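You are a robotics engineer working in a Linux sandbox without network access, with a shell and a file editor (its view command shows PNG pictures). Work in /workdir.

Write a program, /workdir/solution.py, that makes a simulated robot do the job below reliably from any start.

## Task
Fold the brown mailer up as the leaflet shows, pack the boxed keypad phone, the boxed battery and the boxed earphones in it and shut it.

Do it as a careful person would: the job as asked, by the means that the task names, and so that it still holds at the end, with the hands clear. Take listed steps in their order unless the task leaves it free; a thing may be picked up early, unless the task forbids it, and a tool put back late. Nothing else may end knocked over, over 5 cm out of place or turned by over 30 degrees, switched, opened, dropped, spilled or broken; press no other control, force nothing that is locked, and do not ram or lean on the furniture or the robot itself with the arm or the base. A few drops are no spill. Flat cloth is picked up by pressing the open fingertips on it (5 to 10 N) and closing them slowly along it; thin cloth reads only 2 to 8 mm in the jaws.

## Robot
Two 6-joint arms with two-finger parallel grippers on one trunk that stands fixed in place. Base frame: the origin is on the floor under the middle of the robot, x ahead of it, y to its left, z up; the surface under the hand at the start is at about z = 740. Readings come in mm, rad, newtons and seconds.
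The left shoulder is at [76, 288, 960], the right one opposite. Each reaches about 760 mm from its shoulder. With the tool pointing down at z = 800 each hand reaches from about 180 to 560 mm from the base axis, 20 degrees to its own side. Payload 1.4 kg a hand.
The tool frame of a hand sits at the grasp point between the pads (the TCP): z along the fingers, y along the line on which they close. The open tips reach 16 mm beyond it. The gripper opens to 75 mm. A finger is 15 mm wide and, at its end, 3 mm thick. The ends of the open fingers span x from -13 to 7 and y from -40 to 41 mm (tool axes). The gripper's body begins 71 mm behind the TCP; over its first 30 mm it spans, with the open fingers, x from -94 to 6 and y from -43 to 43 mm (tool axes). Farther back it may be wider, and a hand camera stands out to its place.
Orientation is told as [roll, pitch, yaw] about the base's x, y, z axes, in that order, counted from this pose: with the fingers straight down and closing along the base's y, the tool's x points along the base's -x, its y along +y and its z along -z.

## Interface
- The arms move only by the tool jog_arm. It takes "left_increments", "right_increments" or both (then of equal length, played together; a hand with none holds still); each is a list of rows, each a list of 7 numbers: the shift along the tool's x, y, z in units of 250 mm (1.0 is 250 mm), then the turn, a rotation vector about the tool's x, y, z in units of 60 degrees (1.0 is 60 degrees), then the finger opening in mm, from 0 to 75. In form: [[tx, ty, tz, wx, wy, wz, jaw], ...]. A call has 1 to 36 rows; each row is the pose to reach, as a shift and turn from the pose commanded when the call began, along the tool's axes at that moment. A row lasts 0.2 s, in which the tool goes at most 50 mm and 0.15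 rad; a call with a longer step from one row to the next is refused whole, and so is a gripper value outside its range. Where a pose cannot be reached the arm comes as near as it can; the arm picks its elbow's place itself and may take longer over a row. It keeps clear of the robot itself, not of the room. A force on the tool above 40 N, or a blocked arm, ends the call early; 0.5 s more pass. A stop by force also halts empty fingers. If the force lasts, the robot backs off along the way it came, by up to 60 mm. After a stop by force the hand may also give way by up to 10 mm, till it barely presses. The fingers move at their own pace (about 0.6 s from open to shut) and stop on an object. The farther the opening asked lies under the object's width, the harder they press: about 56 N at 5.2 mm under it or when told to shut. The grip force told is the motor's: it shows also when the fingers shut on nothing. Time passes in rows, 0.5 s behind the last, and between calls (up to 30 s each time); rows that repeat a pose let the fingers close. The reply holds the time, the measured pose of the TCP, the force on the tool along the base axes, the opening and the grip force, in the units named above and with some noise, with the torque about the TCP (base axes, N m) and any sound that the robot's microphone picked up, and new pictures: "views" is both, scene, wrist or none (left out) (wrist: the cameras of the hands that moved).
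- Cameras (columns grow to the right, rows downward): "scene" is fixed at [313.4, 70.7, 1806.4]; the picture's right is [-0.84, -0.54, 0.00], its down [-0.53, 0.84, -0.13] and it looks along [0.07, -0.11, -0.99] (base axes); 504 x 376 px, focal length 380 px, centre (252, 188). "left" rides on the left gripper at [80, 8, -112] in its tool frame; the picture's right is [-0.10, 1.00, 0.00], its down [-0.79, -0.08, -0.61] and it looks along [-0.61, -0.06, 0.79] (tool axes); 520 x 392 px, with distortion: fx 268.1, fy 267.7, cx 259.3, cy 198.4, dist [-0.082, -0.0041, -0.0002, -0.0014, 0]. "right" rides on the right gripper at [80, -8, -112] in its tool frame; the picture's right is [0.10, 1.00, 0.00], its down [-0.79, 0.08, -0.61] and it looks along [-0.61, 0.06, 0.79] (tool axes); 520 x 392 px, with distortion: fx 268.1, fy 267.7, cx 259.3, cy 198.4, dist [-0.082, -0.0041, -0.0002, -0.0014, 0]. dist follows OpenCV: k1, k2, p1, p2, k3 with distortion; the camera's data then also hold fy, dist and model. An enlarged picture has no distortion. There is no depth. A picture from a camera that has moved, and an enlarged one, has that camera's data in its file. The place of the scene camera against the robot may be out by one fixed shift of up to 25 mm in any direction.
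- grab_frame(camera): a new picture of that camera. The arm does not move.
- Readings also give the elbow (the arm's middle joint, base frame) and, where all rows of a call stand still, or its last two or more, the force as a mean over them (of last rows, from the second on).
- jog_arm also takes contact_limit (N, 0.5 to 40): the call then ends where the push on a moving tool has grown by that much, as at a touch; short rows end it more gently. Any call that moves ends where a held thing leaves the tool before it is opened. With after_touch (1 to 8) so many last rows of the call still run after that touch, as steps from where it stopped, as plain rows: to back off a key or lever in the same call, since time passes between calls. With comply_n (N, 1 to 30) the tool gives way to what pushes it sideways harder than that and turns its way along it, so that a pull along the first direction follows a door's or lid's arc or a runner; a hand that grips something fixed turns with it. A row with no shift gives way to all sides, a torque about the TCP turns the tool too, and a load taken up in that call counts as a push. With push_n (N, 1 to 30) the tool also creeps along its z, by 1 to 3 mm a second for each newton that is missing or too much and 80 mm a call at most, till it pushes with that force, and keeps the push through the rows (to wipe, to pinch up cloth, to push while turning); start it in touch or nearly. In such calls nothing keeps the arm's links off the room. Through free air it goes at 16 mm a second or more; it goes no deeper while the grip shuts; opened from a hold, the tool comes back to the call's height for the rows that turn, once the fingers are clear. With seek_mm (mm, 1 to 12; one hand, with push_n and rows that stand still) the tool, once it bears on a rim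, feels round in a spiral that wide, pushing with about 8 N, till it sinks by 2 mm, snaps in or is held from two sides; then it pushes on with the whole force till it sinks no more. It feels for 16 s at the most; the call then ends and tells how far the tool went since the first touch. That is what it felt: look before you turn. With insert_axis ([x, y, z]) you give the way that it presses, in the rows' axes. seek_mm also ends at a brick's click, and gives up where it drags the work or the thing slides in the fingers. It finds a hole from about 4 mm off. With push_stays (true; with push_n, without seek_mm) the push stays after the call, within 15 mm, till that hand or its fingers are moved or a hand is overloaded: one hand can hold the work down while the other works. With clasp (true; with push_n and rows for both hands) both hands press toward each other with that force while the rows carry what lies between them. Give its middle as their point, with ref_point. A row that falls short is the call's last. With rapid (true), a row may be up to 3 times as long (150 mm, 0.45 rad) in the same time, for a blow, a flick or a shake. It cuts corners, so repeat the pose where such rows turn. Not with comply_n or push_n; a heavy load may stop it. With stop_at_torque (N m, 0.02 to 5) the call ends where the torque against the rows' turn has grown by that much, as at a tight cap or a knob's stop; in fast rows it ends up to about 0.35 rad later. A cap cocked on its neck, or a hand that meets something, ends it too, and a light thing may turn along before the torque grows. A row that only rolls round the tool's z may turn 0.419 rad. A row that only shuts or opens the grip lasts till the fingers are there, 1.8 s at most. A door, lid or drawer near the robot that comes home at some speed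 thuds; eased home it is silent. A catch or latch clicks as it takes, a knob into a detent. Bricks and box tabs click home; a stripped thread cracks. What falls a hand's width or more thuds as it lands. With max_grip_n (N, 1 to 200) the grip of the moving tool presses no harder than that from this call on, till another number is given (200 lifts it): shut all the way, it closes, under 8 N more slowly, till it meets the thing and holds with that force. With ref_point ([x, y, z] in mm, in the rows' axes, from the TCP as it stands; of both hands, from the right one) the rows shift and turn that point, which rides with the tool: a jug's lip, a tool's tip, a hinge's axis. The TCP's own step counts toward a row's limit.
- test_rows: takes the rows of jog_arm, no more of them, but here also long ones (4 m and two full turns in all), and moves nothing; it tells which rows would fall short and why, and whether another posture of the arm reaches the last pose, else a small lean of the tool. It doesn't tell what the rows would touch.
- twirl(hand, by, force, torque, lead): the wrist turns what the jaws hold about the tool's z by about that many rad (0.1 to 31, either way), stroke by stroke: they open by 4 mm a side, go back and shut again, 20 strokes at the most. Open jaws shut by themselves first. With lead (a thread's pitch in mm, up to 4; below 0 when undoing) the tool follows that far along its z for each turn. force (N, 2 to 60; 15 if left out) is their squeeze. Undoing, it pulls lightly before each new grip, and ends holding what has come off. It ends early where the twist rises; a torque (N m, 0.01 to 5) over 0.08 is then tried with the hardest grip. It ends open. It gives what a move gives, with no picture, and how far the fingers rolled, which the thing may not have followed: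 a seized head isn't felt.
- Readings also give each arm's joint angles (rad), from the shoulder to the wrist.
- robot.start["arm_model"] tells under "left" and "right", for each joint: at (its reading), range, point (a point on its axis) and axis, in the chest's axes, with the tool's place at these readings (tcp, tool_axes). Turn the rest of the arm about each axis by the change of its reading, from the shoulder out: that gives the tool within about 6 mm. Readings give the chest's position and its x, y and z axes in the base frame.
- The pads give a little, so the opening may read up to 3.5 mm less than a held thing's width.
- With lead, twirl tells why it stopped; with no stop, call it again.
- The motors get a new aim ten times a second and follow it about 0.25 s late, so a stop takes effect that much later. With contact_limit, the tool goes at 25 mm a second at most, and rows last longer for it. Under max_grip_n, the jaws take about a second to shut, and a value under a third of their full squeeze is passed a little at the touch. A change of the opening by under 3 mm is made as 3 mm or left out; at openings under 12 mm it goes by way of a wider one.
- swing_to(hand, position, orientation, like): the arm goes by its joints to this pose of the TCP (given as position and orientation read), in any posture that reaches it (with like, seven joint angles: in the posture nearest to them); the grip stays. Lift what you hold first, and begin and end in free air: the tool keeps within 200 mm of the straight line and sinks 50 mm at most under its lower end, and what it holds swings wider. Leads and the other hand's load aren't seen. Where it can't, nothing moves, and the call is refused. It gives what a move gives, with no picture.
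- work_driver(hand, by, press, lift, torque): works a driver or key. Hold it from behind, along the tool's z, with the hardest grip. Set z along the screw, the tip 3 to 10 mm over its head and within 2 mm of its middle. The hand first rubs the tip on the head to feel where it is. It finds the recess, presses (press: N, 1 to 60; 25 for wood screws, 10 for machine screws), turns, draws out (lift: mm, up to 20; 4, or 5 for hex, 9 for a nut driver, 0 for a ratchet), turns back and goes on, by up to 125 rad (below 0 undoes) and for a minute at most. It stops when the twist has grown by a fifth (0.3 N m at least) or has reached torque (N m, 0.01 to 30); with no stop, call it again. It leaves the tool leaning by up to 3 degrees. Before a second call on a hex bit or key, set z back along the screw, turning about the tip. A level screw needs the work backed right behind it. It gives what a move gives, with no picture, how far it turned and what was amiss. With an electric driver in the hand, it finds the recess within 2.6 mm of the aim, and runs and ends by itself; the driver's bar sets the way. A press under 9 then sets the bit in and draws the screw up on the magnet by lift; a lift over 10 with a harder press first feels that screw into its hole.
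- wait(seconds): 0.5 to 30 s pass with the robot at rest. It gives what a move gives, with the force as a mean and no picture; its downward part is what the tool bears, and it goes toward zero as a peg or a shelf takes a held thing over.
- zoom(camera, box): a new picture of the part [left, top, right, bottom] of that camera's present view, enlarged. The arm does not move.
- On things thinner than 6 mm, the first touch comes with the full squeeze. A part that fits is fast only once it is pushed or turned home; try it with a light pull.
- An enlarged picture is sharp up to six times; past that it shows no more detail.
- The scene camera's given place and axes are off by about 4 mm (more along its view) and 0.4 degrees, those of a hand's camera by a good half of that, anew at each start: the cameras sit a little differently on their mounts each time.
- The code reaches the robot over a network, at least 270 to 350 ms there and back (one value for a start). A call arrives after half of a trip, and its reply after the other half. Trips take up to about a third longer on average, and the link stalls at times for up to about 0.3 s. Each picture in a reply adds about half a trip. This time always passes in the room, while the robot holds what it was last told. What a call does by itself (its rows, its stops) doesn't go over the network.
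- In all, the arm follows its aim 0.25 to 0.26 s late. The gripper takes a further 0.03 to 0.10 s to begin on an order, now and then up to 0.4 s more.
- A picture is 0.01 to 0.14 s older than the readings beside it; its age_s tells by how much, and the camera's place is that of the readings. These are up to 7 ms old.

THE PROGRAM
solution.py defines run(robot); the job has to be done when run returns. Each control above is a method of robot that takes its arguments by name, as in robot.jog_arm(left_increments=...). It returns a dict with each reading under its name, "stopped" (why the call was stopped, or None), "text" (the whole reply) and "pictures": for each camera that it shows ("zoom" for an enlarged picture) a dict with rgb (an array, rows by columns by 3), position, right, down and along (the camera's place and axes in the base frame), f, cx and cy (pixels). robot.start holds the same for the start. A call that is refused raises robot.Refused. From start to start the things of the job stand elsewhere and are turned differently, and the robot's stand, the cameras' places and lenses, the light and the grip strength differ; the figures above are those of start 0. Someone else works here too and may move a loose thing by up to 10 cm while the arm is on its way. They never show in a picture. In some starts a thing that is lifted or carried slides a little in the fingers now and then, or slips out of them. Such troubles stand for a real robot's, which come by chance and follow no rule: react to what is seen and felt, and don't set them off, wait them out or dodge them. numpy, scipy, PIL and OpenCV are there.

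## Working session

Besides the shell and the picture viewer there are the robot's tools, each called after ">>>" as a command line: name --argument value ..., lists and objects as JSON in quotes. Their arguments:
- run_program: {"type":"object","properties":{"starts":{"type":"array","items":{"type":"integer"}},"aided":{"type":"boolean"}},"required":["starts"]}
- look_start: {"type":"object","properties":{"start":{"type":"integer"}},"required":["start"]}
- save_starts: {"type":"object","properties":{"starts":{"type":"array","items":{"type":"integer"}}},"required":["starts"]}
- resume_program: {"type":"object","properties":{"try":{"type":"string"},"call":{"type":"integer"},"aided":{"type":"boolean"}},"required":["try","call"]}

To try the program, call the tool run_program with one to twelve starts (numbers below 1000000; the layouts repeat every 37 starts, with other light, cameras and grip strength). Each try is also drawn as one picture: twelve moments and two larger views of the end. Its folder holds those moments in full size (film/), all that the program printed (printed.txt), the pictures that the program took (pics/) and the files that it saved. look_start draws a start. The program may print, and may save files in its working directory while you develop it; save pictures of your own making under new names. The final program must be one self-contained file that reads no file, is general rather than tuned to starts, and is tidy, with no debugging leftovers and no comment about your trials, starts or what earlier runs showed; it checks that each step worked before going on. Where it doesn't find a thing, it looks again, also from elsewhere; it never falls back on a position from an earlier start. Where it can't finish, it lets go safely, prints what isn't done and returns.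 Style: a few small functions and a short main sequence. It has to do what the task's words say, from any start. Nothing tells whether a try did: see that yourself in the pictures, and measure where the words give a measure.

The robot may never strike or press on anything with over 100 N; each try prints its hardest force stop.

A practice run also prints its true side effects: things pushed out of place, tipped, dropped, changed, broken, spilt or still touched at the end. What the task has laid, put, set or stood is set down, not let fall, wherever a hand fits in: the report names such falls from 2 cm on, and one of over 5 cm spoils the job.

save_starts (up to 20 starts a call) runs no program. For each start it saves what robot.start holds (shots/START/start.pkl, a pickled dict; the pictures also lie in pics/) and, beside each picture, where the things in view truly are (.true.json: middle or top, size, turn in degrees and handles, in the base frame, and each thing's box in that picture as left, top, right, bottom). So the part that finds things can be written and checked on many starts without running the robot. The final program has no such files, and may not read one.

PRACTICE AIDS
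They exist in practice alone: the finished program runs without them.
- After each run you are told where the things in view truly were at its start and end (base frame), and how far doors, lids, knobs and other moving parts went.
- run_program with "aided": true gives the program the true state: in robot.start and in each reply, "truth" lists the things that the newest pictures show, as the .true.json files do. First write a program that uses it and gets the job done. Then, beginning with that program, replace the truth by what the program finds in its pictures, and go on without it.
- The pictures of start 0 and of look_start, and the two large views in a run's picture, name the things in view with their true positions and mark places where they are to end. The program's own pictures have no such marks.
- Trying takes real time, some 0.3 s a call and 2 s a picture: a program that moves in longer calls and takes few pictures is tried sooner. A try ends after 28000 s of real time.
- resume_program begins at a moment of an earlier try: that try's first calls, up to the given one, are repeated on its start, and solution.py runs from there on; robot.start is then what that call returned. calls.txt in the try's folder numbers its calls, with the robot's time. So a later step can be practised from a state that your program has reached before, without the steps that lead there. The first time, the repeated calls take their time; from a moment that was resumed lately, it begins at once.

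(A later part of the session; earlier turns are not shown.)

```bash
cd /workdir; cat src/e_job.py src/i_lid.py src/j_main.py
```

```text
# ---------------------------------------------------------------- the work place

class Job:
    """The robot's arms and sight, and the mailer."""

    def __init__(self, robot):
        self.robot, self.arms = robot, Arms(robot)
        self.scene = View(robot.start["pictures"]["scene"])
        self.box = Mailer(*find_blank(self.scene))
        self.sight = Sight(self.arms, self.box)
        self.goods = goods()
        self.find_table(self.scene)

    def find_table(self, view):
        """Find the table, and on it the places for the flat blank, for pushing up the back and the front wall, and for the rest."""
        self.sight.adopt(self.sight.gather(), view)
        table = self.table = Table(view)
        x = next((x for x in range(400, 320, -5) if table.from_leaflet(table.site(x, 2).room(OUTLINE)).min() > 0), 320)
        self.flat, self.middle, self.far = table.site(x, 2), table.site(max(x, 368), 2), table.site(462, 0, 315, 100)
        self.near, self.roomy = table.site(422, 0, 0), table.site(422, 0, 425)

    def move(self, ways, step=40, steady=False, **options):
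        for side in ways:
            self.arms[side].extra = self.arms[side].extra * steady
        if not self.arms.move(ways, step, **options):
            raise Failed("an arm met something unforeseen")

    def follow(self, ways, firm, step=9, most=12, slack=4):
        """Move in short steps; the `firm` hands make up for their lag, with up to `most` N, and stop where they cannot.
        True if they have arrived."""
        arms = self.arms
        last = {side: replace(arms[side].aim, force=arms[side].aim.force - arms[side].extra) for side in ways}
        for n in range(max(map(len, ways.values()))):
            goal = {side: way[min(n, len(way) - 1)] for side, way in ways.items()}
            parts = max(gap((last[side].place(aim.tip), last[side].R), (aim.point, aim.R), step, 0.25) for side, aim in goal.items())
            for share in np.arange(1, parts + 1) / parts:
                aims = {side: last[side].toward(aim, share) for side, aim in goal.items()}
                for _ in range(4):
                    self.move({side: [replace(aim, force=aim.force + arms[side].extra)] for side, aim in aims.items()}, step / 2, steady=True)
                    lag = {side: aims[side].point - arms[side].tip() for side in firm}
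                    for side in firm:
                        force = arms[side].aim.force + 0.8 * arms[side].force_for(lag[side])
                        arms[side].extra = force * min(1, most / np.linalg.norm(force)) - aims[side].force
                    if max(map(np.linalg.norm, lag.values())) < slack:
                        break
                behind = max(map(np.linalg.norm, lag.values()))
                if behind > 32:
                    raise Failed("a finger is caught")
                if behind > 4 * slack:
                    return False
            last = goal
        return behind < 1.5 * slack

    def views(self, ways):
        """Move the hands and take their cameras' pictures once they are at rest."""
        self.move({side: way + way[-1:] * 2 for side, way in ways.items()}, views="wrist")
        return [View(self.arms.reply["pictures"][NAME[side]], self.arms[side]) for side in ways]

    def measure(self, ways, folds, least=40):
        """Find the mailer, and the angles of these creases within their ranges, from the ends of the ways.
        At `least` so many points of its edges have to be seen."""
        views, believed = self.views(ways), self.sight.gather()
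        if self.sight.search(views, folds) < least:
            self.sight.adopt(believed)
            raise Failed("the mailer is not where it was")

    def overview(self, middle, radius):
        """An enlarged view by the scene camera of the room around a point."""
        self.sight.adopt(self.sight.gather(), self.scene)
        rows, columns = self.scene.project(middle + radius * np.r_[np.eye(3)[:2], -np.eye(3)[:2]])
        height, width = self.scene.brown.shape
        half = np.hypot(rows[0] - rows[2], columns[0] - columns[2]) / 2 * np.array([width / height, 1])
        centre = np.array([columns.mean(), rows.mean()])
        box = np.clip([centre - half, centre + half], 0, [width, height]).ravel()
        view = View(self.robot.zoom(camera="scene", box=[int(edge) for edge in box])["pictures"]["zoom"])
        self.sight.adopt(self.sight.gather(), view)
        return view


def parked(side, height=160):
    return Aim(np.array([270, 330.0 * side, TABLE + height]), yaw(0) * [-1, 1, -1], 0)


LOOKOUTS = [((-60, 170, 120), (0, -15), 0), ((70, 140, 80), (10, -55), 10), ((30, 110, 80), (0, -68), 0),
            ((-50, 130, 150), (20, -10), 20), ((20, 130, 90), (40, -10), -90), ((40, 120, 90), (30, 0), 0)]


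def calibrate(job):
    """Learn the arms' errors by viewing the flat blank in many postures.
    The first view can mislead the filter, so each is tried as the first."""
    def learn(first):
        box.place[0], box.place[1], box.heading = found
        job.sight = Sight(job.arms, box)
        job.sight.fit(overall)
        return np.array([[job.sight.fit(view) for view in pair] for pair in views[first:] + views[:first]])
    box, around = job.box, job.table.site(400, 2)
    job.move({side: [parked(side, 200)] for side in NAME})
    overall = job.overview(box.place, 340)
    found = find_blank(overall)
    views = [job.views({side: [around.aim(side, *lookout)] for side in NAME}) for lookout in LOOKOUTS]
    views.append(job.views({side: [parked(side, 200)] for side in NAME}))
    seen = learn(max(range(len(views)), key=lambda first: learn(first).sum())); note('seen %s' % seen.T.tolist())
    if np.median(seen, 0).min() > 70 and job.sight.fit(job.overview(box.place, 340), 4) > 0.6 * job.sight.fit(overall, 4):
        return True
    job.sight = Sight(job.arms, box)
    job.sight.adopt(job.sight.gather())
    raise Failed("the mailer is not where it was")


PIVOT = np.array([50.0, 0, 0])                               # middle of the least circle around the blank
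SPOTS = np.array([(x, y, 0) for x in range(-105, 290, 20) for y in range(-210, 211, 20)
                  if (PATTERN[y + 286:y + 315, x + 286:x + 315] >= 0).mean() > 0.93])


def between(start, goal, share):
    """The blank on its way from one place to another."""
    heading = start.heading + share * ((goal.heading - start.heading + 180) % 360 - 180)
    a, b = start.room(PIVOT), goal.room(PIVOT)
    return Mailer(*(a + share * (b - a) - yaw(heading) @ PIVOT)[:2], heading)


def pins(job, stages, farthest):
    """Two spots far apart on the blank that the left and the right hand can follow through the stages."""
    paths = np.array([box.room(SPOTS) for box in stages])
    ease = {}
    for side in NAME:
        reach = np.linalg.norm(paths[..., :2] - [60, 300 * side], axis=2)
        ease[side] = np.min([reach - 240, farthest - reach, paths[..., 0] - 255, job.table.inside(paths) - 15], axis=(0, 1))
    apart = np.linalg.norm(SPOTS[:, None] - SPOTS, axis=2)
    aside = (paths[:, :, None, 1] - paths[:, None, :, 1]).min(0) - 180
    ease = np.minimum(np.minimum(ease[LEFT][:, None], ease[RIGHT]), aside)
    score = np.where(ease > 0, np.minimum(apart, 330) + np.minimum(ease, 30), 0)
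    left, right = np.unravel_index(score.argmax(), score.shape)
    return {LEFT: SPOTS[left], RIGHT: SPOTS[right]} if score.max() > 190 else None


def drag(job, stages, spots, twist=-60, press=8.5):
    """Two fingertips press on spots of the flat card and take it through the stages."""
    box, ways = job.box, {}
    for side, spot in spots.items():
        path = np.array([stage.room(np.array(spot)) for stage in stages]) + 4 * UP
        pulls = [(press * 0.42 + 0.2) * unit(step) for step in np.gradient(path, axis=0) + 1e-6]
        tool = Mailer(0, 0, 0).aim(side, (0, 0, 0), (10, -15), twist).R
        down = [(path[0] + 50 * UP, 0 * UP), (path[0] + 10 * UP, 0 * UP), (path[0], -UP), (path[0], -press * UP)]
        along = [(point, pull - press * UP) for point, pull in zip(path, pulls)]
        up = [(path[-1], -press * UP), (path[-1], -press * UP), (path[-1] + 5 * UP, 0 * UP), (path[-1] + 50 * UP, 0 * UP)]
        ways[side] = [Aim(point, tool, 0, TIP, force) for point, force in down + along + up]
    job.move({side: way[:2] for side, way in ways.items()})
    job.move({side: way[2:] for side, way in ways.items()}, 14)
    box.place, box.heading = stages[-1].place, stages[-1].heading


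def stroke(job, goal):
    """Drag the blank as far toward the goal as the hands can follow it in one go, if possible without stretching."""
    for farthest, share in product((500, 560, 610), (1, 0.7, 0.5, 0.35, 0.25, 0.15)):
        stages = [between(job.box, goal, part) for part in np.linspace(0, share, 9)]
        spots = pins(job, stages, farthest) if abs(stages[-1].heading - job.box.heading) < 70 else None
        if spots:
            return drag(job, stages, spots)
    raise Failed("the mailer lies out of reach")


def find_again(job):
    """Find the mailer anew, with the hands out of the way."""
    box = job.box
    job.move({side: [parked(side)] for side in NAME})
    view = job.overview(box.place, 380)
    if max(box.angle.values()) < 8:
        box.place[0], box.place[1], box.heading = find_blank(view)
        job.sight.unsettle(POSE, [5, 5, 2])
        seen = job.sight.fit(view)
    else:
        seen = job.sight.search([view], {LID: (-10, 92)} if box.angle[LID] > 25 else {}, (40, 40, 20, 12, 6, 3))
    note('found %d %s %.1f' % (seen, fmt(box.place[:2], 1), box.heading))
    if seen < 60:
        raise Failed("the mailer is not to be found")


def astray(box, goal, slack=1.0):
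    return np.linalg.norm(goal.place - box.place) > 15 * slack or abs((goal.heading - box.heading + 180) % 360 - 180) > 5 * slack


def nudge(job, goal):
    """Slide the mailer, which lies nearly right, by its side flaps or as near to them as the table reaches."""
    def spot(side):
        spots = [np.array([-25, y * side, 0]) for y in range(190, 29, -20)]
        return max(spots, key=lambda spot: min(job.table.inside(job.box.room(spot)), job.table.inside(goal.room(spot)), 15))
    over = 1 + min(0.2, 8 / np.linalg.norm(goal.place - job.box.place))
    drag(job, [between(job.box, goal, share) for share in np.linspace(0, over, 5)], {side: spot(side) for side in NAME}, -80)


def place_blank(job, goal):
    for _ in range(10):
        find_again(job)
        if not astray(job.box, goal, 2):
            return
        stroke(job, goal)
    raise Failed("the mailer does not slide to the work place")


# ---------------------------------------------------------------- the lid

OVER_GOODS = 48
TUCK_STROKE = [(-25, 15, -42, -30), (10, 10, -42, -28), (45, 10, -40, -30), (66, 15, -35, -35),
               (90, 20, -30, -40), (140, 30, -28, -60)]
WING_STROKE = [(0, 5, -56, 30), (60, 10, -53, 30), (100, 28, -52, 30), (135, 42, -50, 35), (182, 52, -44, 40)]


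def fetch(job):
    """Draw the packed box back to the near work place."""
    hold_front(job, LEFT, OVER_GOODS)
    let_go(job, LEFT)


def fold_tuck(job):
    """One hand pinches the lid and presses the box down by it; the other bends the tuck flap over.
    The fresh crease is stiff and gives suddenly, so a short stroke breaks it first."""
    def grip(jaw, out=0, down=0):
        aim = job.box.aim(RIGHT, (190 + out, 70 + out, 1.5), (0, -45), 90, jaw, on="lid", roll=90 - job.box.angle[BACK] - job.box.angle[LID])
        return replace(aim, force=-down * UP)
    survey(job, {LID: (-25, 40), TUCK: (0, 100)}, above)
    if astray(job.box, job.near):
        return fetch(job)
    turning = job.box.aim(RIGHT, (20, 200, 200), (10, -40), 45, 50)
    job.move({RIGHT: [turning, grip(50, 65)]})
    job.move({RIGHT: [grip(50)] * 2 + [grip(0)] * 5 + [grip(0, 0, 9)]}, 20); note('grip', RIGHT)
    if job.arms[RIGHT].width < 0.8:
        raise Failed("the fingers have missed the lid")
    rest = job.box.angle[TUCK]
    job.box.angle[TUCK] = min(rest, 50)
    if rest < 40:
        bend(job, LEFT, TUCK, (278, 5), TUCK_STROKE[:4], 3.5); note('broken', RIGHT)
    reached = bend(job, LEFT, TUCK, (278, 5), TUCK_STROKE, 3.5); note('bent', RIGHT)
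    job.move({RIGHT: [grip(0)] * 2 + [grip(40)] * 4 + [grip(40, 65), turning]}, 25)
    survey(job, {LID: (-25, 40), TUCK: (0, 100)}, above)
    return job.box.angle[TUCK] > 62 and (reached or rest > 62)


def fold_wing(job, side):
    wing = "wing", side
    survey(job, {LID: (-10, 40), wing: (0, 100)}, above)
    if job.box.angle[wing] > 75:
        return True
    hold_front(job, -side, OVER_GOODS)
    bend(job, side, wing, (168, 125), WING_STROKE, 1.5, 15)
    let_go(job, -side)


def tuck_in(job):
    """Take the corner of lid and tuck flap between the fingertips, so that the flap passes inside the front wall,
    lower it, and push the lid down with the rear fingertip. The other hand stands behind the box as a stop."""
    def cage(lid, tuck, push=0, along=0, slack=0):
        box = job.box.folded({LID: lid, TUCK: tuck})
        x, lean, roll = read([(0, 274, -52, 2), (40, 274, -38, -3), (61, 273, -30, -21), (74, 268, -28, -28)], lid)
        depth = box.local(LEFT, box.aim(LEFT, (x, 0, 0), on="tuck").point, "lid")[2]
        jaw = min(depth / sincos(lid + roll)[1] + slack, 75)
        return box.aim(LEFT, (x, -15, 0), (0, lean), -90, jaw, (along, 0, push), (4, -jaw / 2, 16), "tuck", roll)

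    def press(lid, down):
        return job.box.folded({LID: lid}).aim(LEFT, (192, -15, 0), (0, -25), -90, 70, (0, 0, down), (4, 35, 16), "lid", -8)

    def stop(x, y, z, down=0):
        return job.box.aim(RIGHT, (x, y, z), (-3, -53), 0, 0, (0, 0, -down), EDGE)
    lid, tuck = job.box.angle[LID], np.clip(job.box.angle[TUCK], 55, 85)
    behind = [job.box.aim(RIGHT, (45, 180, 120), (18, -50)), stop(80, 110, 40), stop(75, 25, 22)]
    job.move({RIGHT: behind})
    job.follow({RIGHT: [stop(64, 20, 12)]}, [RIGHT], step=15, most=2, slack=2.5); note('stop', RIGHT)
    job.move({RIGHT: [stop(64, 20, 2, 1), stop(64, 20, 2, 11)]}, 6, steady=True); note('stop', RIGHT)
    job.move({LEFT: shifted(job, LEFT, cage(lid, tuck, slack=14), (0, 100, 50), (0, 0, 25), (0, 0, 6))}, 25); note('over', LEFT)
    if not job.follow({LEFT: [cage(lid, 95, 2, 0, 6), cage(lid, 108, 3, 0.5)]}, [LEFT], step=12, most=7):
        raise Failed("the fingers do not get round the tuck flap")
    for angle in (10, 25, 40, 52, 62, 74):
        if angle > lid:
            job.follow({LEFT: [cage(angle, 113, 2.8, 2.5)]}, [LEFT], step=12, most=7); note('%d' % angle, LEFT, RIGHT)
    job.move({LEFT: [press(76, 5)]}, 10); note('open', LEFT)
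    job.move({LEFT: [press(84, 6), press(92, 8), press(92, 8)]}, 8); note('pressed', LEFT)
    job.move({LEFT: rise(job, LEFT, 70) + [replace(above(job, LEFT), jaw=70)], RIGHT: [stop(66, 20, 6)] + behind[::-1]}); note('up', LEFT)
    job.box.angle.update({LID: 90, TUCK: 90})


def press_lid(job):
    """Press the tucked-in lid home. True if the fingertips come to rest at the height of the shut box."""
    def finger(lid, down=0):
        return job.box.folded({BACK: 90, LID: lid}).aim(LEFT, (210, 0, 0), (10, -25), 0, 0, (0, 0, down), on="lid")
    rest = min(job.box.angle[LID], 88)
    job.move({LEFT: shifted(job, LEFT, finger(rest), (0, 100, 60), (0, 0, 40), (0, 0, 12))}, 25)
    job.move({LEFT: [finger(rest, 2)] + [finger(91, 12)] * 5}, 5); note('home', LEFT)
    height = job.box.local(LEFT, job.arms[LEFT].tip())[2]
    job.move({LEFT: [finger(91), finger(80)]}, 3); note('eased', LEFT)
    job.move({LEFT: shifted(job, LEFT, finger(80), (0, 0, 25), (0, 100, 50))})
    return abs(height - 64) < 5


def shut(job):
    def lid():
        job.measure({side: [aside(job, side)] for side in NAME}, {LID: (10, 92), TUCK: (40, 110)}, 200)
        return job.box.angle[LID]
    survey(job, {LID: (-10, 92), TUCK: (55, 95)}, above)
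    if job.box.angle[LID] < 25 and astray(job.box, job.near):
        return fetch(job)
    if job.box.angle[LID] < 64:
        tuck_in(job)
    return lid() > 64 and press_lid(job) and lid() > 82


# ---------------------------------------------------------------- the job

def lay_out(job):
    """Move the goods aside and slide the blank in front of the robot."""
    job.move({side: [parked(side)] for side in NAME})
    job.find_table(View(job.robot.grab_frame(camera="scene")["pictures"]["scene"]))
    clear_goods(job, [between(job.box, job.flat, share) for share in np.linspace(0, 1, 13)])
    place_blank(job, job.flat)
    return True


def withdraw(job):
    """Wherever the hands are, open them, draw them out along their fingers and park them."""
    for side in NAME:
        arm = job.arms[side]
        opened = replace(arm.here(), jaw=min(arm.width + 25, 75) if arm.width > 0.8 else 0)
        y, limit = opened.point[1] * side, job.near.place[1] * side + 215
        out = replace(opened, point=opened.point + 130 * unit([0, -opened.R[1, 2], 0.2 - opened.R[2, 2]]))
        out.point[1] = side * min(out.point[1] * side, max(y, limit))
        wide = replace(out, point=np.array([min(out.point[0], 400), limit * side, TABLE + 170]))
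        job.arms.move({side: [arm.here()] * 2 + [opened] * 4}, max_grip_n=200)
        for aim in (out, wide, parked(side)):
            job.arms.move({side: [aim]}, 25)


def achieve(job, step, *details):
    """Take a step, again and again, till it finds its work done. After trouble, back off and find the mailer anew."""
    troubled = False
    for _ in range(8):
        try:
            if troubled:
                withdraw(job)
                find_again(job)
                troubled = False
            if step(job, *details):
                return True
        except Exception as trouble:
            print("Trouble:", trouble); note('TROUBLE %s' % why(trouble), LEFT, RIGHT)
            troubled = True
    return False


STEPS = [
    ("finding the mailer", calibrate),
    ("laying it out", lay_out),
    ("raising the back wall", raise_wall, BACK),
    ("raising the front wall", raise_wall, FRONT),
    ("folding the left ears", fold_ears, LEFT),
    ("folding the right ears", fold_ears, RIGHT),
    ("folding the left wall", fold_side, LEFT),
    ("folding the right wall", fold_side, RIGHT),
    ("packing the phone", pack, 0),
    ("packing the battery", pack, 1),
    ("packing the earphones", pack, 2),
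    ("folding the tuck flap", fold_tuck),
    ("folding the left wing", fold_wing, LEFT),
    ("folding the right wing", fold_wing, RIGHT),
    ("shutting the lid", shut)]


def run(robot):
    job = Job(robot)
    for number, (_, *step) in enumerate(STEPS):
        if not achieve(job, *step):
            withdraw(job)
            print("Not done:", ", ".join(name for name, *_ in STEPS[number:]))
            return
    print("The mailer is packed and shut.")
```

```bash
cd /workdir; cat src/f_fold.py
```

```text
# ---------------------------------------------------------------- folding the end walls and their ears

BACK, FRONT, LID, TUCK = ("back", 0), ("front", 0), ("lid", 0), ("tuck", 0)
END = {BACK: 1, FRONT: -1}
EDGE, HEEL = (4, 0, 16), (-4.5, 0, 16)                       # the shut tips at their straight and their slanted edge


def ear(wall, side):
    return wall[0] + " ear", side


def read(table, angle):
    """The values that a table, with angles in its first column, gives for an angle."""
    angles, *columns = np.transpose(table)
    return [np.interp(angle, angles, column) for column in columns]


def slant(lean, twist):
    """Lean and twist of a hand that comes in from its side, leaning along the line on which it closes."""
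    s, c = sincos(twist)
    return (lean * s, -lean * c), twist


def hold(job, side, spot, lean, twist, force, jaw=0):
    """Aims that set the fingertips down on the card and press."""
    return [job.box.aim(side, (*spot, z), lean, twist, jaw, np.multiply(force, share)) for z, share in ((30, 0), (14, 0), (5, 0.1), (5, 1))]


def shifted(job, side, aim, *shifts):
    """The aim, without its force, moved by each of these shifts in the mailer's frame."""
    return [replace(aim, point=aim.point + yaw(job.box.heading) @ [x, y * side, z], force=np.zeros(3)) for x, y, z in shifts]


def rise(job, side, height=30):
    """Aims that ease a hand's pressure and lift it straight up."""
    return shifted(job, side, job.arms[side].aim, (0, 0, 3), (0, 0, height))


def aside(job, side):
    """Where a hand waits, clear of the box and with a view of it."""
    return job.box.aim(side, (-20, 200, 140), (10, -45))


def before(job, side):
    """Where a hand sees the whole front wall."""
    return job.box.aim(side, (-50, 200, 140), (0, -45))


def above(job, side):
    """Where a hand sees the raised lid against the table."""
    return job.box.aim(side, (-50, 150, 260), (20, -15))


def gate(job, side, twist=-90):
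    """Where a hand turns on its way in over the floor, or out."""
    return job.box.aim(side, (-10, 170, 110), (5, -28), twist)


def hold_front(job, side, height=38):
    """Pinch the front wall, stand it upright, draw the box to where the other hand can work on it and press it down."""
    def grip(angle, z, jaw, force=0):
        x = -59 - 50 * sincos(angle)[1]
        return box.aim(side, (x, 48, z), (0, -28), -90, jaw, (0, -0.15 * force, -force))
    box, goal = job.box, job.roomy if side == RIGHT else job.near
    rest, box.angle[FRONT] = box.angle[FRONT], 90
    job.move({side: [gate(job, side), grip(rest, 95, 44)]})
    job.move({side: [grip(rest, height, 44)] * 2 + [grip(90, height, 20)] + [grip(90, height, 0)] * 4}, 20)
    if job.arms[side].width < 0.8:
        raise Failed("the fingers have missed the front wall")
    if astray(box, goal):
        box.place, box.heading = goal.place.copy(), goal.heading
        job.move({side: [grip(90, height, 0, 0.5)] * 2}, 8)
    job.move({side: [grip(90, height, 0, 13)]})
    job.measure({-side: [aside(job, -side)]}, {BACK: (box.angle[BACK] - 12, 95)})


def let_go(job, side, jaw=36):
    """Ease a hand's pressure, open it, and lift it out."""
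    eased, up = shifted(job, side, job.arms[side].aim, (0, 0, 1), (0, 10, 60))
    job.move({side: [eased] * 2 + [replace(eased, jaw=jaw)] * 4 + [replace(up, jaw=jaw), gate(job, side)]}, 25)


def survey(job, folds, lookout=aside):
    job.measure({side: [lookout(job, side)] for side in NAME}, folds)


def scrape(job, side, flap, x, edge, peak, push=8):
    """Lift a flat flap by the friction of one pad on its cut edge."""
    def pad(angle, out=0, push=0, lift=0, z=0.5):
        box = job.box.folded({(flap, side): angle})
        return box.aim(side, (x, edge + out, z), (0, -8), 0, 56, (0, -push, lift), (1, 28, 16), flap)
    job.move({side: [pad(0, 8, z=50), pad(0, 8, z=8)]}, 25)
    job.move({side: [pad(0, 8, 0, -1), pad(0, 8, 0, -3), pad(0, 8, 0, -3), pad(0, 3, 1, -2), pad(0, 0, 2, -2)]
              + [pad(0, 0, push, lift) for lift in np.arange(-2, 1.1, 0.5)]}, 4)
    job.move({side: [pad(angle, 0, push, 1) for angle in np.linspace(5, peak, 5)]}, 3)
    job.move({side: [pad(peak, 0, 1, 1), pad(peak - 5, 12), pad(peak / 2, 25)]}, 10)


def loosen_ear(job, wall, side):
    """Bend a wall's ear off the table, so that a finger fits under it."""
    end, flap = END[wall], ear(wall, side)
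    for _ in range(4):
        if job.box.angle[flap] > 6 or job.table.inside(job.box.room(np.array([97 * end, 150 * side, 0]))) < -25:
            return
        job.move({-side: hold(job, -side, (15 * end + 15, 48), (14, -22), -90, (0, -3, -17))}, 25)
        scrape(job, side, flap[0], 83 * end, 149.5, 48)
        job.measure({side: [job.box.aim(side, (70 * end - 10, 190, 70), (5, -35), 10, 75)]}, {flap: (0, 45)})
        job.move({-side: rise(job, -side)})
    raise Failed("an ear does not come off the table")


PRIES = {                                   # wall's angle, finger's y and z on the wall, its lean, twist and roll
    BACK: [(0, 100, 3, 66, 35, 0), (3, 98, 2, 66, 35, 0), (10, 94, 0, 66, 35, 0), (20, 91, -2, 68, 30, 8),
           (40, 90, -3, 72, 20, 20), (64, 90, -3, 74, 12, 33)],
    FRONT: [(0, 100, 3, 66, 30, 0), (3, 98, 2, 66, 30, 0), (10, 93, 0, 66, 28, 0), (20, 92, -2, 66, 28, 0),
            (40, 91, -3, 66, 28, 0), (60, 90, -3, 63, 32, 0), (85, 90, -3, 58, 38, 0)]}


def pry(job, wall, side):
    """Wedge the lower one of the open fingers under an ear and raise the wall on it."""
    box, end, table = job.box, END[wall], PRIES[wall]
    peak, rest = table[-1][0], table[-1][0] / 2
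    outer, inner = (112, 84) if wall == BACK else (107, 97)
    low = 0 if box.angle[ear(wall, side)] > 6 else -12

    def finger(angle, push=0, lift=0, x=outer, out=0, up=0):
        y, z, lean, twist, roll = read(table, angle)
        return box.folded({wall: angle}).aim(side, (x * end, y + out, z + up), *slant(lean, twist), 75,
                                             (0, -push, lift), (3, 37.5, 16), wall[0], -roll)
    holder = (hold(job, -side, (10, 15), (15, -25), -90, (2, -3, -18)) if wall == BACK else
              hold(job, -side, (5, 28), (14, -27), -95, (-1.5, -4, -17)))
    job.move({side: [box.aim(side, (inner * end, 175, 30), *slant(50, 20), 75, tip=(3, 37.5, 16)),
                     finger(0, x=inner, out=70, up=17), finger(0, x=inner, out=60, up=3 + 1.5 * low)], -side: holder}, 25)
    job.move({side: [finger(0, 0, -0.5, inner + 3, 45, low), finger(0, 1, 0, 104, 20, 1), finger(0, 2, -0.5, out=3), finger(0, 4)]}, 6)
    job.move({side: [finger(3, 4, 5)]}, 3); note('3', side)
    job.follow({side: [finger(row[0], 3 if row[0] < 30 or wall == BACK else 1, 5) for row in table[2:]]}, [side], most=9); note('pried', side)
    job.move({side: [finger(0.77 * peak, lift=1.5), finger(rest, up=-3), finger(rest, x=inner + 10, out=80)]}, 12)
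    lookout = box.aim(side, (40, 185, 135), (15, -35), 5) if wall == BACK else before(job, side)
    job.measure({side: [box.aim(side, (65 * end, 200, 65), (10, -48), 10, 75), lookout]}, {wall: (0, 70), ear(wall, side): (0, 90)})
    job.move({-side: rise(job, -side)})


def ear_ranges(job, wall):
    return {ear(wall, side): (-50, 100 if job.box.angle[ear(wall, side)] > 35 else 40) for side in NAME}


BACK_PUSH = [                               # wall's angle, finger's place on the blank, its lean and twist, its push
    (30, 184, 108, -24, 20, -74, 15, 2), (55, 184, 108, -14, 11, -75, 8, 2), (75, 184, 108, -8, 0, -72, 0, 2),
    (95, 184, 108, -4, -7, -66, -6, 2), (122, 184, 108, -3, -8, -54, -8, 2), (132, 150, 69, -3, -8, -38, -35, 3),
    (142, 114, 30, -3, -8, -24, -70, 5), (155, 114, 30, -3, -8, -24, -70, 10), (170, 114, 30, -3, -8, -24, -70, 17)]


def push_back(job):
    """Bend the back wall forward by the lid's wing and let it spring back. Once it stands half way,
    the other hand holds a side flap instead of the floor, and the finger slides down onto the wall and irons it."""
    rest = job.box.angle[BACK]
    peak, after = (170, 85) if rest > 52 else (122, 62)

    def finger(angle, share=0, out=0, off=0):
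        x, y, z, *lean, twist, push = read(BACK_PUSH, angle)
        return job.box.folded({BACK: angle}).aim(LEFT, (x, y + out, z - off), lean, twist, 0,
                                                 np.array([-0.25, 0, 1]) * push * share, EDGE, "back")

    def holder(angle):
        lean, force = read([(55, 18, 16), (75, 28, 14), (95, 38, 11), (120, 47, 9)], angle)
        return (hold(job, RIGHT, (0, 190), (11, -34), -72, (1, -3, -17), 66) if peak > 130 else
                hold(job, RIGHT, (-30, 22), (lean, -10), -90, (2.3, 0, -force)))
    angles = [row[0] for row in BACK_PUSH if rest + 15 < row[0] <= peak]
    job.move({LEFT: [finger(rest, out=80, off=-15), finger(rest, out=62)], RIGHT: holder(0)}, 25)
    job.move({LEFT: [finger(rest, off=2), finger(rest + 10, 0.25)]}, 12)
    for angle in angles:
        job.follow({LEFT: [finger(angle, 1)], RIGHT: holder(angle)[-1:]}, [LEFT], step=18, most=3 + read(BACK_PUSH, angle)[-1], slack=7); note('%d'%angle, LEFT, RIGHT)
    angles = [angle for angle in angles[-2::-1] if angle > after] + [after]
    job.move({LEFT: [finger(angle, 0.4 * (angle > after)) for angle in angles] + [finger(after, off=5), finger(after, out=72, off=5)],
              RIGHT: [holder(angle)[-1] for angle in angles]}, 20)
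    job.measure({LEFT: [job.box.aim(LEFT, (40, 210, 150), (10, -45), 10), job.box.aim(LEFT, (-30, 190, 170), (20, -35), 25)]},
                {BACK: (15, 110), **ear_ranges(job, BACK)})
    job.move({RIGHT: rise(job, RIGHT)})


def push_front(job):
    """Ride up the front wall with the fingers' slanted edge and press it nearly flat onto the floor."""
    def finger(angle, off=0, share=1, y=65):
        lean, twist, down = read([(45, 36, 55, 0.5), (80, 32, 18, 0.5), (100, 15, 0, 6), (125, 10, 0, 6), (150, 18, 0, 1), (175, 22, 0, 1)], angle)
        s, c = sincos(max(135 - lean - angle, 0))
        aim = job.box.folded({FRONT: angle}).aim(LEFT, (-122 + 20 * c, y, -20 * s - off), (lean, -22), twist, 0,
                                                 np.array([down, 0, 4.5]) * share, HEEL, "front")
        return replace(aim, point=aim.point + max(TABLE + 6 - aim.point[2], 0) * (angle < 90) * UP)

    def holder(angle):
        pull, force = read([(40, 1, 16), (90, 1.5, 16), (120, 1, 16), (150, 0.5, 9), (170, 0, 9)], angle)
        return hold(job, RIGHT, (30, 25), (15, -22), -95, (-pull, -3, -force))
    rest, peak = job.box.angle[FRONT], 178
    job.move({LEFT: [finger(rest + 10, 25, 0, 170), finger(rest, 10, 0, 130)], RIGHT: holder(rest)}, 25)
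    job.move({LEFT: [finger(rest, 8, 0), finger(rest + 10, 0, 0.3)]}, 10)
    angles = np.linspace(rest + 25, peak, 8)
    job.follow({LEFT: [finger(angle) for angle in angles], RIGHT: [holder(angle)[-1] for angle in angles]}, [LEFT], step=12, most=11, slack=6); note('peak', LEFT, RIGHT)
    job.move({LEFT: [finger(angle, 0, (angle - 90) / (peak - 90)) for angle in np.linspace(peak, 90, 5)[1:]]
              + [finger(90, 15, 0), finger(90, 15, 0, 170)]}, 15)
    job.move({RIGHT: rise(job, RIGHT, 12) + [job.box.aim(RIGHT, (0, 60, 70), (16, -18), -92), gate(job, RIGHT)]})
    survey(job, {FRONT: (30, 110), **ear_ranges(job, FRONT)}, before)


def raise_wall(job, wall):
    """Stand an end wall up. Card springs back by half, so it has to be bent nearly flat onto the floor."""
    box, upright = job.box, 85 if wall == BACK else 82
    for nudges in range(3):
        survey(job, {wall: (0, 105)}, aside if wall == BACK else before)
        goal = job.far if wall == FRONT else job.flat if box.angle[wall] < 18 else job.middle
        if nudges < 2 and box.angle[wall] < 80 and astray(box, goal):
            nudge(job, goal)
        else:
            break
    side = LEFT
    if box.angle[wall] < 18:
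        side = RIGHT if box.place[1] < -45 else LEFT
        side = -side if box.angle[ear(wall, side)] > 40 else side
    job.move({-side: [gate(job, -side)]})
    if box.angle[wall] < 18:
        loosen_ear(job, wall, side)
        pry(job, wall, side)
    else:
        for _ in range(3):
            if box.angle[wall] < upright and not astray(box, goal, 3):
                (push_back if wall == BACK else push_front)(job)
    job.move({-side: [gate(job, -side)]})
    return box.angle[wall] > 76


def bend(job, side, fold, spot, postures, force, lead=25, way=(0, 1, 0.25)):
    """Push a panel at a spot with the shut fingers, up to the last angle of their postures, and let it spring back.
    The postures are rows of angle, lean and twist; the fingers come and go along `way`. True if it got there."""
    def finger(angle, push=0):
        *lean, twist = read(postures, angle)
        return job.box.folded({fold: angle}).aim(side, (*spot, -4), lean, twist, 0, (0, 0, push), EDGE, fold[0])
    rest, peak = job.box.angle[fold], postures[-1][0]
    first, after = finger(rest - lead), max(0.55 * peak, rest)
    job.move({side: shifted(job, side, first, np.multiply(way, 70) + 50 * UP, np.multiply(way, 40))})
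    job.move({side: [first]}, 12); note('at', side)
    way_over = [finger(angle, force) for angle in np.linspace(min(rest + 15, peak), peak, 8)]
    reached = job.follow({side: way_over}, [side], step=16, most=3 * force, slack=5); note('peak %s' % reached, side)
    job.move({side: [finger(peak + share * (after - peak), force * (1 - share)) for share in (0.3, 0.65, 1)]
              + shifted(job, side, finger(after - 4), np.multiply(way, 15), np.multiply(way, 80) + 20 * UP)}, 15); note('off', side)
    job.box.angle[fold] = after
    return reached


EAR_STROKES = [                             # wall, the ear's angle below which the stroke is needed, postures
    (BACK, 40, [(-62, 0, -55, -45), (-38, 8, -55, -30), (0, 15, -55, -15), (40, 15, -55, 0), (70, 15, -55, 15), (100, 22, -49, 30)]),
    (BACK, 62, [(25, 10, -48, -114), (60, 20, -48, -114), (90, 15, -48, -105), (125, 15, -47, -100), (167, 25, -45, -90)]),
    (FRONT, 62, [(0, 30, -40, -75), (70, 30, -40, -60), (110, 18, -44, -65), (167, 2, -46, -75)])]


def fold_ears(job, side):
    """Swing both ears of a side in between the walls."""
    ears = [ear(wall, side) for wall in END]
    survey(job, {**{flap: (-50, 100) for flap in ears}, **{wall: (60, 100) for wall in END}})
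    if min(job.box.angle[flap] for flap in ears) >= 62:
        return True
    hold_front(job, -side)
    for wall, below, postures in EAR_STROKES:
        if job.box.angle[ear(wall, side)] < below:
            bend(job, side, ear(wall, side), (74 * END[wall], 139), postures, 1.5, 25 + 5 * END[wall])
    let_go(job, -side)
```

```bash
cd /workdir; cat src/g_sides.py src/h_goods.py
```

```text
# ---------------------------------------------------------------- the double side walls

def rolled(job, side, outer, curl):
    """The mailer with a side's outer wall at an angle and its two further creases curled by so much in all."""
    rim = min(0.7 * curl, 90)
    return job.box.folded({("outer", side): outer, ("rim", side): rim, ("inner", side): curl - rim})


def lift_side(job, side):
    """Bend a side flap off the table by the friction of one pad on its cut edge."""
    def pad(angle, out=0, push=0, lift=0, z=0.5):
        box = rolled(job, side, angle, min(angle, 20))
        return box.aim(side, (-30, 229 + out, z), (angle / 3, -8 - angle / 3), 0, 56, (0, -push, lift), (1, 28, 16), "inner")
    job.move({side: [pad(0, 8, z=50), pad(0, 8, z=8)]}, 25)
    job.move({side: [pad(0, 8, 0, -1), pad(0, 8, 0, -3), pad(0, 8, 0, -3), pad(0, 3, 1, -2), pad(0, 0, 2, -2)]
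              + [pad(0, 0, 7, lift) for lift in np.arange(-2, 1.1, 0.5)]
              + [pad(angle, 0, push, 1.2) for angle, push in ((3, 6), (10, 5), (20, 4), (35, 3), (60, 2.5))]}, 4); note('lifted', side, -side)
    job.move({side: [pad(45, 0, 1, 0.5), pad(30, 3), pad(25, 25)]}, 10)


def heave_side(job, side):
    """Reach under a side flap that is off the table and bend its outer wall up."""
    def finger(outer, y=164, push=0):
        return rolled(job, side, outer, 0).aim(side, (-22, y, -2), (22, -55), 0, 0, (0, 0, push), on="outer")
    job.move({side: shifted(job, side, finger(4, 245), (0, 0, 45), (0, 0, 0))}, 20)
    job.follow({side: [finger(5)] + [finger(outer, push=3) for outer in (15, 30, 45, 60)]}, [side], step=12, most=8, slack=5); note('heaved', side)
    job.move({side: [finger(40), finger(15), finger(15, 255)]}, 12)


def square_back(job, side):
    """Nudge the back wall upright, till its ears stand on the floor."""
    def finger(angle, push=0, y=122):
        return job.box.folded({BACK: angle}).aim(side, (175, y, -4), (6, -64), -20, 0, (0, 0, push), EDGE, "back")
    rest = job.box.angle[BACK]
    job.move({side: [finger(rest - 10, y=175)]})
    job.move({side: [finger(rest - 10)]}, 20)
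    job.follow({side: [finger(rest + 3, 0.5), finger(99, 1.5)]}, [side], most=3); note('square', side, -side)
    job.move({side: [finger(85), finger(85, y=185)]}, 15); note('off', side)
    job.box.angle[BACK] = 90


ROLL = [                                    # outer wall's angle, curl, finger's lean, jaw, push inward and down, its depth
    (70, 20, -55, 0, 1.2, -0.4, -1.5), (88, 25, -50, 0, 1.7, 0, -1.5), (90, 50, -40, 20, 1.8, 1.5, -1.5),
    (90, 75, -25, 60, 1.2, 2.5, -1.5), (90, 90, -15, 60, 0.8, 2.8, -1.5), (90, 95, -13, 55, 0.8, 2.8, -1.5),
    (90, 105, -8, 51.5, 0.5, 2.7, 0), (90, 120, -3, 47, 0.5, 2.4, 0), (90, 130, 0, 42, 0.5, 2.2, 0),
    (90, 140, 0, 37, 0.3, 1.8, 0), (90, 150, 0, 32, 0, 1.5, 0), (90, 160, 0, 27, 0, 1, 0)]


def roll_side(job, side):
    """Stand the outer wall up and curl the inner one down inside it with one finger.
    A wall that is already curled is stood up by the other finger."""
    def finger(outer, curl, lean, jaw, inward, down, z, y=214):
        aim = rolled(job, side, outer, curl).aim(side, (-22, y, z), (22, lean), 0, jaw, tip=(1, -jaw / 2, 16), on="inner")
        return replace(aim, force=yaw(job.box.heading) @ [0, -inward * side, -down])

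    def behind(outer, push=0, off=0):
        lean = np.interp(outer, [50, 92], [-56, -25])
        return rolled(job, side, outer, curl).aim(side, (-22, 146, -off), (22, lean), 0, 75, (0, 0, push), (1, 37.5, 16), "outer")
    rest, curl = job.box.angle["outer", side], job.box.angle["rim", side] + job.box.angle["inner", side]
    if curl < 40:
        job.move({side: shifted(job, side, finger(rest, 10, -45, 0, 0, 0, -18, 250), (0, 0, 45), (0, 0, 0))})
        job.move({side: [finger(rest, 10, -51, 0, 0, 0, -18)]}, 12); note('under', side)
        rows = [(rest + 15, 15, -53, 0, 0.7, -0.8, -6)] + ROLL
    else:
        job.move({side: shifted(job, side, behind(rest, off=12), (0, 60, 60), (0, 25, 15), (0, 0, 0))}, 20); note('again', side)
        job.follow({side: [behind(angle, 1.5) for angle in np.linspace(rest, 92, 4)]}, [side], step=15, most=5); note('stood', side)
        rows = [row for row in ROLL if row[1] >= min(curl - 10, 105)]
    for row in rows:
        job.follow({side: [finger(*row)]}, [side], step=15, most=5, slack=4 + (row[1] < 100))
        if row[1] in (25, 75, 90, 105, 130, 160) or curl > 40: note('%d %d' % row[:2], side)


def pinch(job, side, jaw, down=0.5, z=22):
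    return job.box.aim(side, (-21, 101 - max(jaw, 11) / 2, z), (22, 0), 0, jaw, (0, 0, -down))


def ease_in(job, side):
    """The jaws cannot open slowly, so the soft wrist wedges the double wall between them and eases off as they press down."""
    def wedge(force, down):
        about = yaw(job.box.heading) @ [side, 0, 0]
        aim = job.box.aim(side, (-21, 90.2, 20), (22, 0), 0, 13, (0, 0, -down), (1, -6.5, 16))
        return replace(aim, R=rot(about * np.radians(4 + 0.116 * force)) @ aim.R, torque=45 * force * about)
    for force in (16, 24, 32, 40):
        job.move({side: [wedge(force - 4, 0.15 * force)] + [wedge(force, 0.15 * force)] * 2}); note('wedge%d' % force, side)
        if job.arms[side].squeeze > 24 or job.arms.clicks >= 2:
            break
    job.move({side: [wedge(less, 11) for less in np.arange(force, 11, -3)]}); note('ease12', side)
    job.move({side: [wedge(less, 11) for less in np.arange(11, 3, -1.5)]}); note('ease4', side)
    job.move({side: [wedge(less, 11) for less in np.arange(3, -9, -1.5)]}); note('ease-8', side)


def slide_in(job, side):
    """Pinch the double wall hard, slacken the grip and slide down."""
    job.move({side: [pinch(job, side, 0)] * 5}); note('hard', side)
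    job.move({side: [pinch(job, side, 0, 2)] * 5}, max_grip_n=8); note('shut', side)
    job.move({side: [pinch(job, side, 0, 18)] * 3}); note('slid', side)


def lock_side(job, side):
    """Pinch the double wall, so that the inner foot slides out to the slots, and work its tabs into them."""
    job.move({side: [pinch(job, side, 20)] * 2 + [pinch(job, side, 14)] * 3}); note('14', side)
    for work in (ease_in, slide_in, ease_in):
        if job.arms.clicks >= 2:
            break
        job.move({side: [pinch(job, side, 14)] * 2 + [pinch(job, side, 7)] * 4}); note('7', side)
        job.move({side: [pinch(job, side, 13)] * 3}); note('13', side)
        work(job, side)
        eased = pinch(job, side, job.arms[side].aim.jaw, 2, job.box.local(side, job.arms[side].tip())[2] + 2)
        job.move({side: [eased] * 2}); note('eased', side)
        job.move({side: [replace(eased, jaw=14)] * 3}, max_grip_n=200); note('caged', side)
    job.move({side: [pinch(job, side, 20)] * 3 + [pinch(job, side, 20, 0, 90)]}); note('up', side)
    job.box.angle.update({("outer", side): 90, ("rim", side): 50, ("inner", side): 63, BACK: 87, FRONT: 88})


def press_rim(job, side):
    """Press the double wall down by its rim."""
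    def rim(z, down=0):
        return job.box.aim(side, (-12, 81, z), (22, -52), 0, 0, (0, 0, -down))
    job.move({side: [gate(job, side, 0), rim(90)]})
    job.move({side: [rim(73), rim(66, 1), rim(65, 14), rim(65, 14), rim(65, 14)]}, 10); note('on', side)
    job.move({side: [rim(67), rim(95), gate(job, side, 0)]})


def fold_side(job, side):
    """Raise a side's outer wall and roll its inner wall over the ears, till both tabs have clicked into the floor."""
    outer, rim, inner = (("outer", side), ("rim", side), ("inner", side))
    angle = job.box.angle
    survey(job, {outer: (0, 92)})
    if angle[outer] > 76:
        angle.update({outer: 90, rim: 80, inner: 99})
        press_rim(job, side)
        if job.arms.clicks >= 2:
            return True
        hold_front(job, -side)
        job.move({side: [gate(job, side, 0)] + [replace(pinch(job, side, 20, 0, z), jaw=36) for z in (90, 22)]}, 20); note('astride', side)
    else:
        if angle[outer] + angle[inner] > 10:
            survey(job, {outer: (0, 75), rim: (0, 60), inner: (0, 75)})
        job.arms.clicks = 0
        hold_front(job, -side)
        square_back(job, side)
        for _ in range(4):
            if angle[outer] < 15:
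                (heave_side if 2 * angle[outer] + angle[rim] > 14 else lift_side)(job, side)
                job.measure({side: [aside(job, side)]}, {outer: (0, 60), rim: (0, 18)})
        if angle[outer] < 15:
            raise Failed("the side flap does not come off the table")
        roll_side(job, side)
    lock_side(job, side)
    let_go(job, -side)


# ---------------------------------------------------------------- the goods

PAD = (0, 0, 9)                                              # the part of the pads that holds a good
LIFT = 32
BERTHS = {                                  # place in the box, heading for the left hand, tilt, the leans that fit in
    "phone": ((12, 0, CARD), -90, 14, (25, 15, 35)),
    "battery": ((0, 33, CARD + 19), 0, 0, (30, 38, 24)),
    "earphones": ((0, -33, CARD + 19), 0, 0, (30, 38, 24))}


def grasp(place, heading, lean, up=0, jaw=0, down=0):
    """The aim that holds a good across its width, leaning along its length."""
    return Mailer(*place[:2], heading).aim(LEFT, (0, 0, place[2] - TABLE + 11 + up), (lean, 0), 0, jaw, (0, 0, -down), PAD)


def ease(job, side, aim):
    """How far an arm stays, at an aim, from its limits, the trunk, the table and what stands beside it."""
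    parts = np.array([aim.place(part) for part in ((80, 0, -121), (-75, 0, -72), (-44, 0, -166))])
    room = [from_trunk(parts) - [25, 45, 80], job.table.margins(parts)[:, 1] - [20, 20, 55], parts[:, 2] - TABLE - [15, 15, 60]]
    return min(np.min(room), 150 * inverse(side, aim.place((0, 0, 0)), aim.R)[1])


def hover(good, place, heading, lean, jaw=0):
    """The aim over a good from which the hand's camera sees all of it."""
    back = max(good.size[0] - 70, 0) * np.clip(lean / 50, 0, 0.7)
    return grasp(place - back * yaw(heading)[:, 0], heading, lean, 75, jaw)


def comfort(job, good, side, *posture):
    return min(30, ease(job, side, grasp(*posture)), ease(job, side, hover(good, *posture)))


def way_to_take(job, good, place, heading, leans, least=10):
    """Hand, heading and lean for taking a good that lies so, or None."""
    side = min(NAME, key=lambda side: abs(place[1] - 300 * side))
    ways = [(side, turn, lean) for lean in leans for turn in heading % 180 - np.array([0, 180])]
    scores = [comfort(job, good, side, place, turn, lean) for _, turn, lean in ways]
    return ways[np.argmax(scores)] if max(scores) > least else None


def seen_in(job, good, views, height=0):
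    for view in views:
        job.sight.adopt(job.sight.gather(), view)
        if good.spot(view, job.table, height):
            return True
    return False


SEARCH = [((270, 330, 160), (0, 0), 0), ((400, 230, 230), (5, 10), 20), ((480, 300, 230), (25, -5), 0), ((290, 240, 230), (-15, 5), 40)]


def seek(job, good):
    """Look for a good on the table, from more and more places."""
    for posture in SEARCH:
        aims = {side: Mailer(0, 0, 0).aim(side, *posture, jaw=75) for side in NAME}
        views = job.views({side: [aim if ease(job, side, aim) > 10 else parked(side)] for side, aim in aims.items()})
        halves = (job.overview(job.table.middle + yaw(job.table.heading) @ [-110, 260 * side, 0], 330) for side in sorted(NAME, reverse=good.size[0] > 100))
        if seen_in(job, good, halves) or seen_in(job, good, views):
            return True
    good.place = None
    return False


def slide(job, good, hooked):
    """Slide a good toward the place beside the mailer, with a fingertip pressed on it or hooked behind it."""
    side = min(NAME, key=lambda side: abs(good.place[1] - 300 * side))
    way = unit(job.near.place + [20, 310 * side, 0] - good.place)
    rim = min(np.array(good.size) / 2 / (abs(way @ yaw(good.heading)) + 1e-6))
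    start = good.place + (7 * UP - (rim + 22) * way if hooked else (good.size[2] + 1) * UP)

    def finger(posture, shift, up, press=0):
        aim = Mailer(0, 0, 0).aim(side, (0, 0, 0), posture[:2], posture[2])
        return replace(aim, point=start + shift * way + up * UP, force=press * (not hooked) * (0.45 * way * (shift > 0) - UP))

    def merit(posture):
        return min(35, *(ease(job, side, finger(posture, *at)) for at in product((0, 90), (0, 60)))) - np.abs(posture) @ [0.1, 0.1, 0.02]
    best = max(product((-25, -10, 10, 25, 35, 45), (-25, -10, 10, 25), (0, -45, -90, 45, 85)), key=merit)
    job.move({side: [parked(side), finger(best, 0, 60), finger(best, 0, 10)]})
    job.arms.move({side: [finger(best, *at) for at in ((0, 0, 1), (0, 0, 11), (5, 0, 11), (90, 0, 11), (90, 3))]}, 10); note('slid %s %s' % (hooked, best), side)
    job.move({side: rise(job, side, 60) + [parked(side)]})


def draw_near(job, good):
    """Bring a good that no hand can take to where one can."""
    for hooked in (False, True):
        was = good.place
        slide(job, good, hooked)
        if not seek(job, good) or np.linalg.norm(good.place - was) > 40:
            return


def take(job, good, side, heading, lean):
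    """Look at a good from just above it, and lift it. Gives the heading at which it is held, or None."""
    meant, jaw = good.place, min(good.size[1] + 24, 75)
    halfway = grasp((meant + [330, 330 * side, TABLE]) / 2, heading / 2, lean / 2, 110, jaw)
    job.move({side: [replace(parked(side), jaw=jaw)]})
    found = seen_in(job, good, job.views({side: [halfway, hover(good, meant, heading, lean, jaw)]}))
    turn = (good.heading - heading + 90) % 180 - 90; note('hover %s %s %.0f %s' % (good.name, fmt(good.place), good.heading, found))
    if found and np.linalg.norm(good.place - meant) < 25 and abs(turn) < 15:
        heading += turn
        job.move({side: [grasp(good.place, heading, lean, up, jaw) for up in (40, 15, 0, 0)] + [grasp(good.place, heading, lean)] * 4}, 20); note('grip', side)
        if abs(job.arms[side].width - good.size[1] + 2) < 5:
            if job.arms.move({side: [grasp(good.place, heading, lean, LIFT)]}, 20, carrying=True):
                return heading
        job.move({side: [replace(job.arms[side].aim, jaw=75)] * 3 + [grasp(good.place, heading, lean, 75, 75)]})
        found = False
    if not found:
        good.place = None
    job.move({side: [parked(side)]})


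def set_down(job, good, side, way, final):
    """Carry a good along the way and let go of it once it rests at the final aim.
    Where the way is barred, the good goes back to where it lay. True if it has arrived."""
    def lower(way, end):
        return (job.arms.move({side: way + shifted(job, side, end, (0, 0, 25))}, 35, carrying=True) and
                job.arms.move({side: shifted(job, side, end, (0, 0, 4)) + [end] * 2}, 8, carrying=True))
    arm = job.arms[side]
    back = [*way[::-1], arm.aim], shifted(job, side, arm.aim, (0, 0, -LIFT))[0]
    arrived = lower(way, final); note('down', side)
    if not arrived and arm.width > 20:
        nearest = np.argmin([np.linalg.norm(aim.point - arm.aim.point) for aim in back[0]])
        lower(back[0][nearest:], back[1])
    held = arm.width > 20
    opened = replace(arm.aim, jaw=good.size[1] + 9 if held else 0, force=np.zeros(3))
    job.move({side: [opened] * 4 + shifted(job, side, opened, (0, 0, 75 if held else 20))}, 20)
    return arrived and held


def busy_map(job, stages):
    """For each cell of GRID, its distance from where the blank will pass and the hands will work."""
    free = np.ones(GRID.shape[:2], np.uint8)
    for box in stages:
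        x, y, _ = np.moveaxis(np.clip((GRID - box.place) @ yaw(box.heading) + 300.5, 0, 599).astype(int), -1, 0)
        free[PATTERN[y, x] >= 0] = 0
    x, y, _ = np.moveaxis((GRID - stages[-1].place) @ yaw(stages[-1].heading), -1, 0)
    free[(x > -160) & (y < 330) & ((y > -280) & (x < 140) | (y > -150) & (x < 290))] = 0
    return 4 * cv2.distanceTransform(free, cv2.DIST_L2, 5)


def footprint(good, place, heading):
    return np.array([(x, y, 0) for x in (-0.5, 0, 0.5) for y in (-0.5, 0.5)]) * good.size @ yaw(heading).T + place


def distance(busy, good, place, heading):
    return map_coordinates(busy, ((footprint(good, place, heading) - GRID[0, 0])[:, :2] / 4).T, order=1).min()


def shelve(job, good, busy):
    """Move a good to the nearest free place from which a hand can pack it."""
    way = way_to_take(job, good, good.place, good.heading, (15, 25, 0, 35, -15, 42, -28))
    if way is None:
        return draw_near(job, good)
    side, heading, lean = way
    others = [other for other in job.goods if other is not good and other.place is not None]
    places = [np.array([x, y * side, TABLE]) for x in range(240, 641, 20) for y in range(215, 696, 15)]
    places = [place for place in places if job.table.inside(place) > 55
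              and all(np.linalg.norm(other.place - place) > 25 + (good.size[0] + other.size[0]) / 2 for other in others)]
    options = [(distance(busy, good, place, turn), place, turn) for place in places for turn in (0, -45 * side, -90 * side)
               if job.table.inside(footprint(good, place, turn)).min() > 22]
    options.sort(key=lambda option: np.linalg.norm(option[1] - good.place) / 2 + abs(option[2]) / 4 - 20 * min(option[0], 25))
    for (least, clear), (room, place, turn) in product(((20, 12), (13, 9), (13, 0)), options):
        if (room >= clear and comfort(job, good, side, place, turn, lean) > 0.75 * least
                and way_to_take(job, good, place, turn, BERTHS[good.name][3], least)):
            heading = take(job, good, side, heading, lean)
            if heading is not None:
                over = [grasp((good.place + place) / 2, (heading + turn) / 2, lean, LIFT), grasp(place, turn, lean, LIFT)]
                held = set_down(job, good, side, over, grasp(place, turn, lean, down=1))
                good.place, good.heading = place if held else None, turn
                job.move({side: [parked(side)]})
            return
    raise Failed("there is no room for the %s" % good.name)


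def clear_goods(job, stages):
    """Move the goods out of the way of the blank, which is to pass through the stages."""
    busy = busy_map(job, stages)
    for good in job.goods:
        seek(job, good)
    for good in job.goods * 4:
        if (good.place is not None or seek(job, good)) and distance(busy, good, good.place, good.heading) < 8:
            shelve(job, good, busy)
            if good.place is None:
                seek(job, good)


def lay_in(job, good, side, heading, lean):
    """Take a good and lay it in its berth."""
    (x, y, z), turn, tilt, _ = BERTHS[good.name]
    box = job.box

    def over(y, z, down=0):
        aim = grasp(box.room(np.array([x, y, z])), box.heading + turn * side, lean, down=down)
        return replace(aim, R=rot(yaw(box.heading) @ np.radians([0, -tilt, 0])) @ aim.R)
    heading = take(job, good, side, heading, lean)
    if heading is not None:
        beside = over(250 * side, 90)
        turning = grasp((good.place + beside.point) / 2 * [1, 1, 0] + TABLE * UP, (heading + box.heading + turn * side) / 2, lean, 70)
        good.place = None
        if set_down(job, good, side, [turning, beside, over(y, 90)], over(y, z + 0.45 * tilt, 1)):
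            job.move({side: [over(y, 105)]})
        job.move({side: [over(250 * side, 105)]})


def packed(job, good):
    """Whether a good is seen to lie inside the box."""
    box, top = job.box, BERTHS[good.name][0][2] + good.size[2]
    inside = box.room(np.array([(x, y, top) for x in range(-54, 55, 2) for y in range(-88, 89, 2)]))
    for side in NAME:
        view = job.views({side: [box.aim(side, (-25, 75, 150), (12, -12), -20, 75)], -side: [aside(job, -side)]})[0]
        job.move({side: [aside(job, side)]})
        job.sight.adopt(job.sight.gather(), view)
        share = 4 * np.nansum(view.sample(np.float32(good.coloured(*view.tints())), inside)) / np.prod(good.size[:2]); note('share %.2f' % share)
        if share > 0.28:
            return True
    return False


def pack(job, number):
    good = job.goods[number]
    if good.place is None:
        survey(job, {})
        if packed(job, good):
            return True
        if not seek(job, good):
            raise Failed("the %s is not to be found" % good.name)
    way = way_to_take(job, good, good.place, good.heading, BERTHS[good.name][3])
    if way is None:
        return shelve(job, good, busy_map(job, [job.box]))
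    survey(job, {})
    lay_in(job, good, *way)
```

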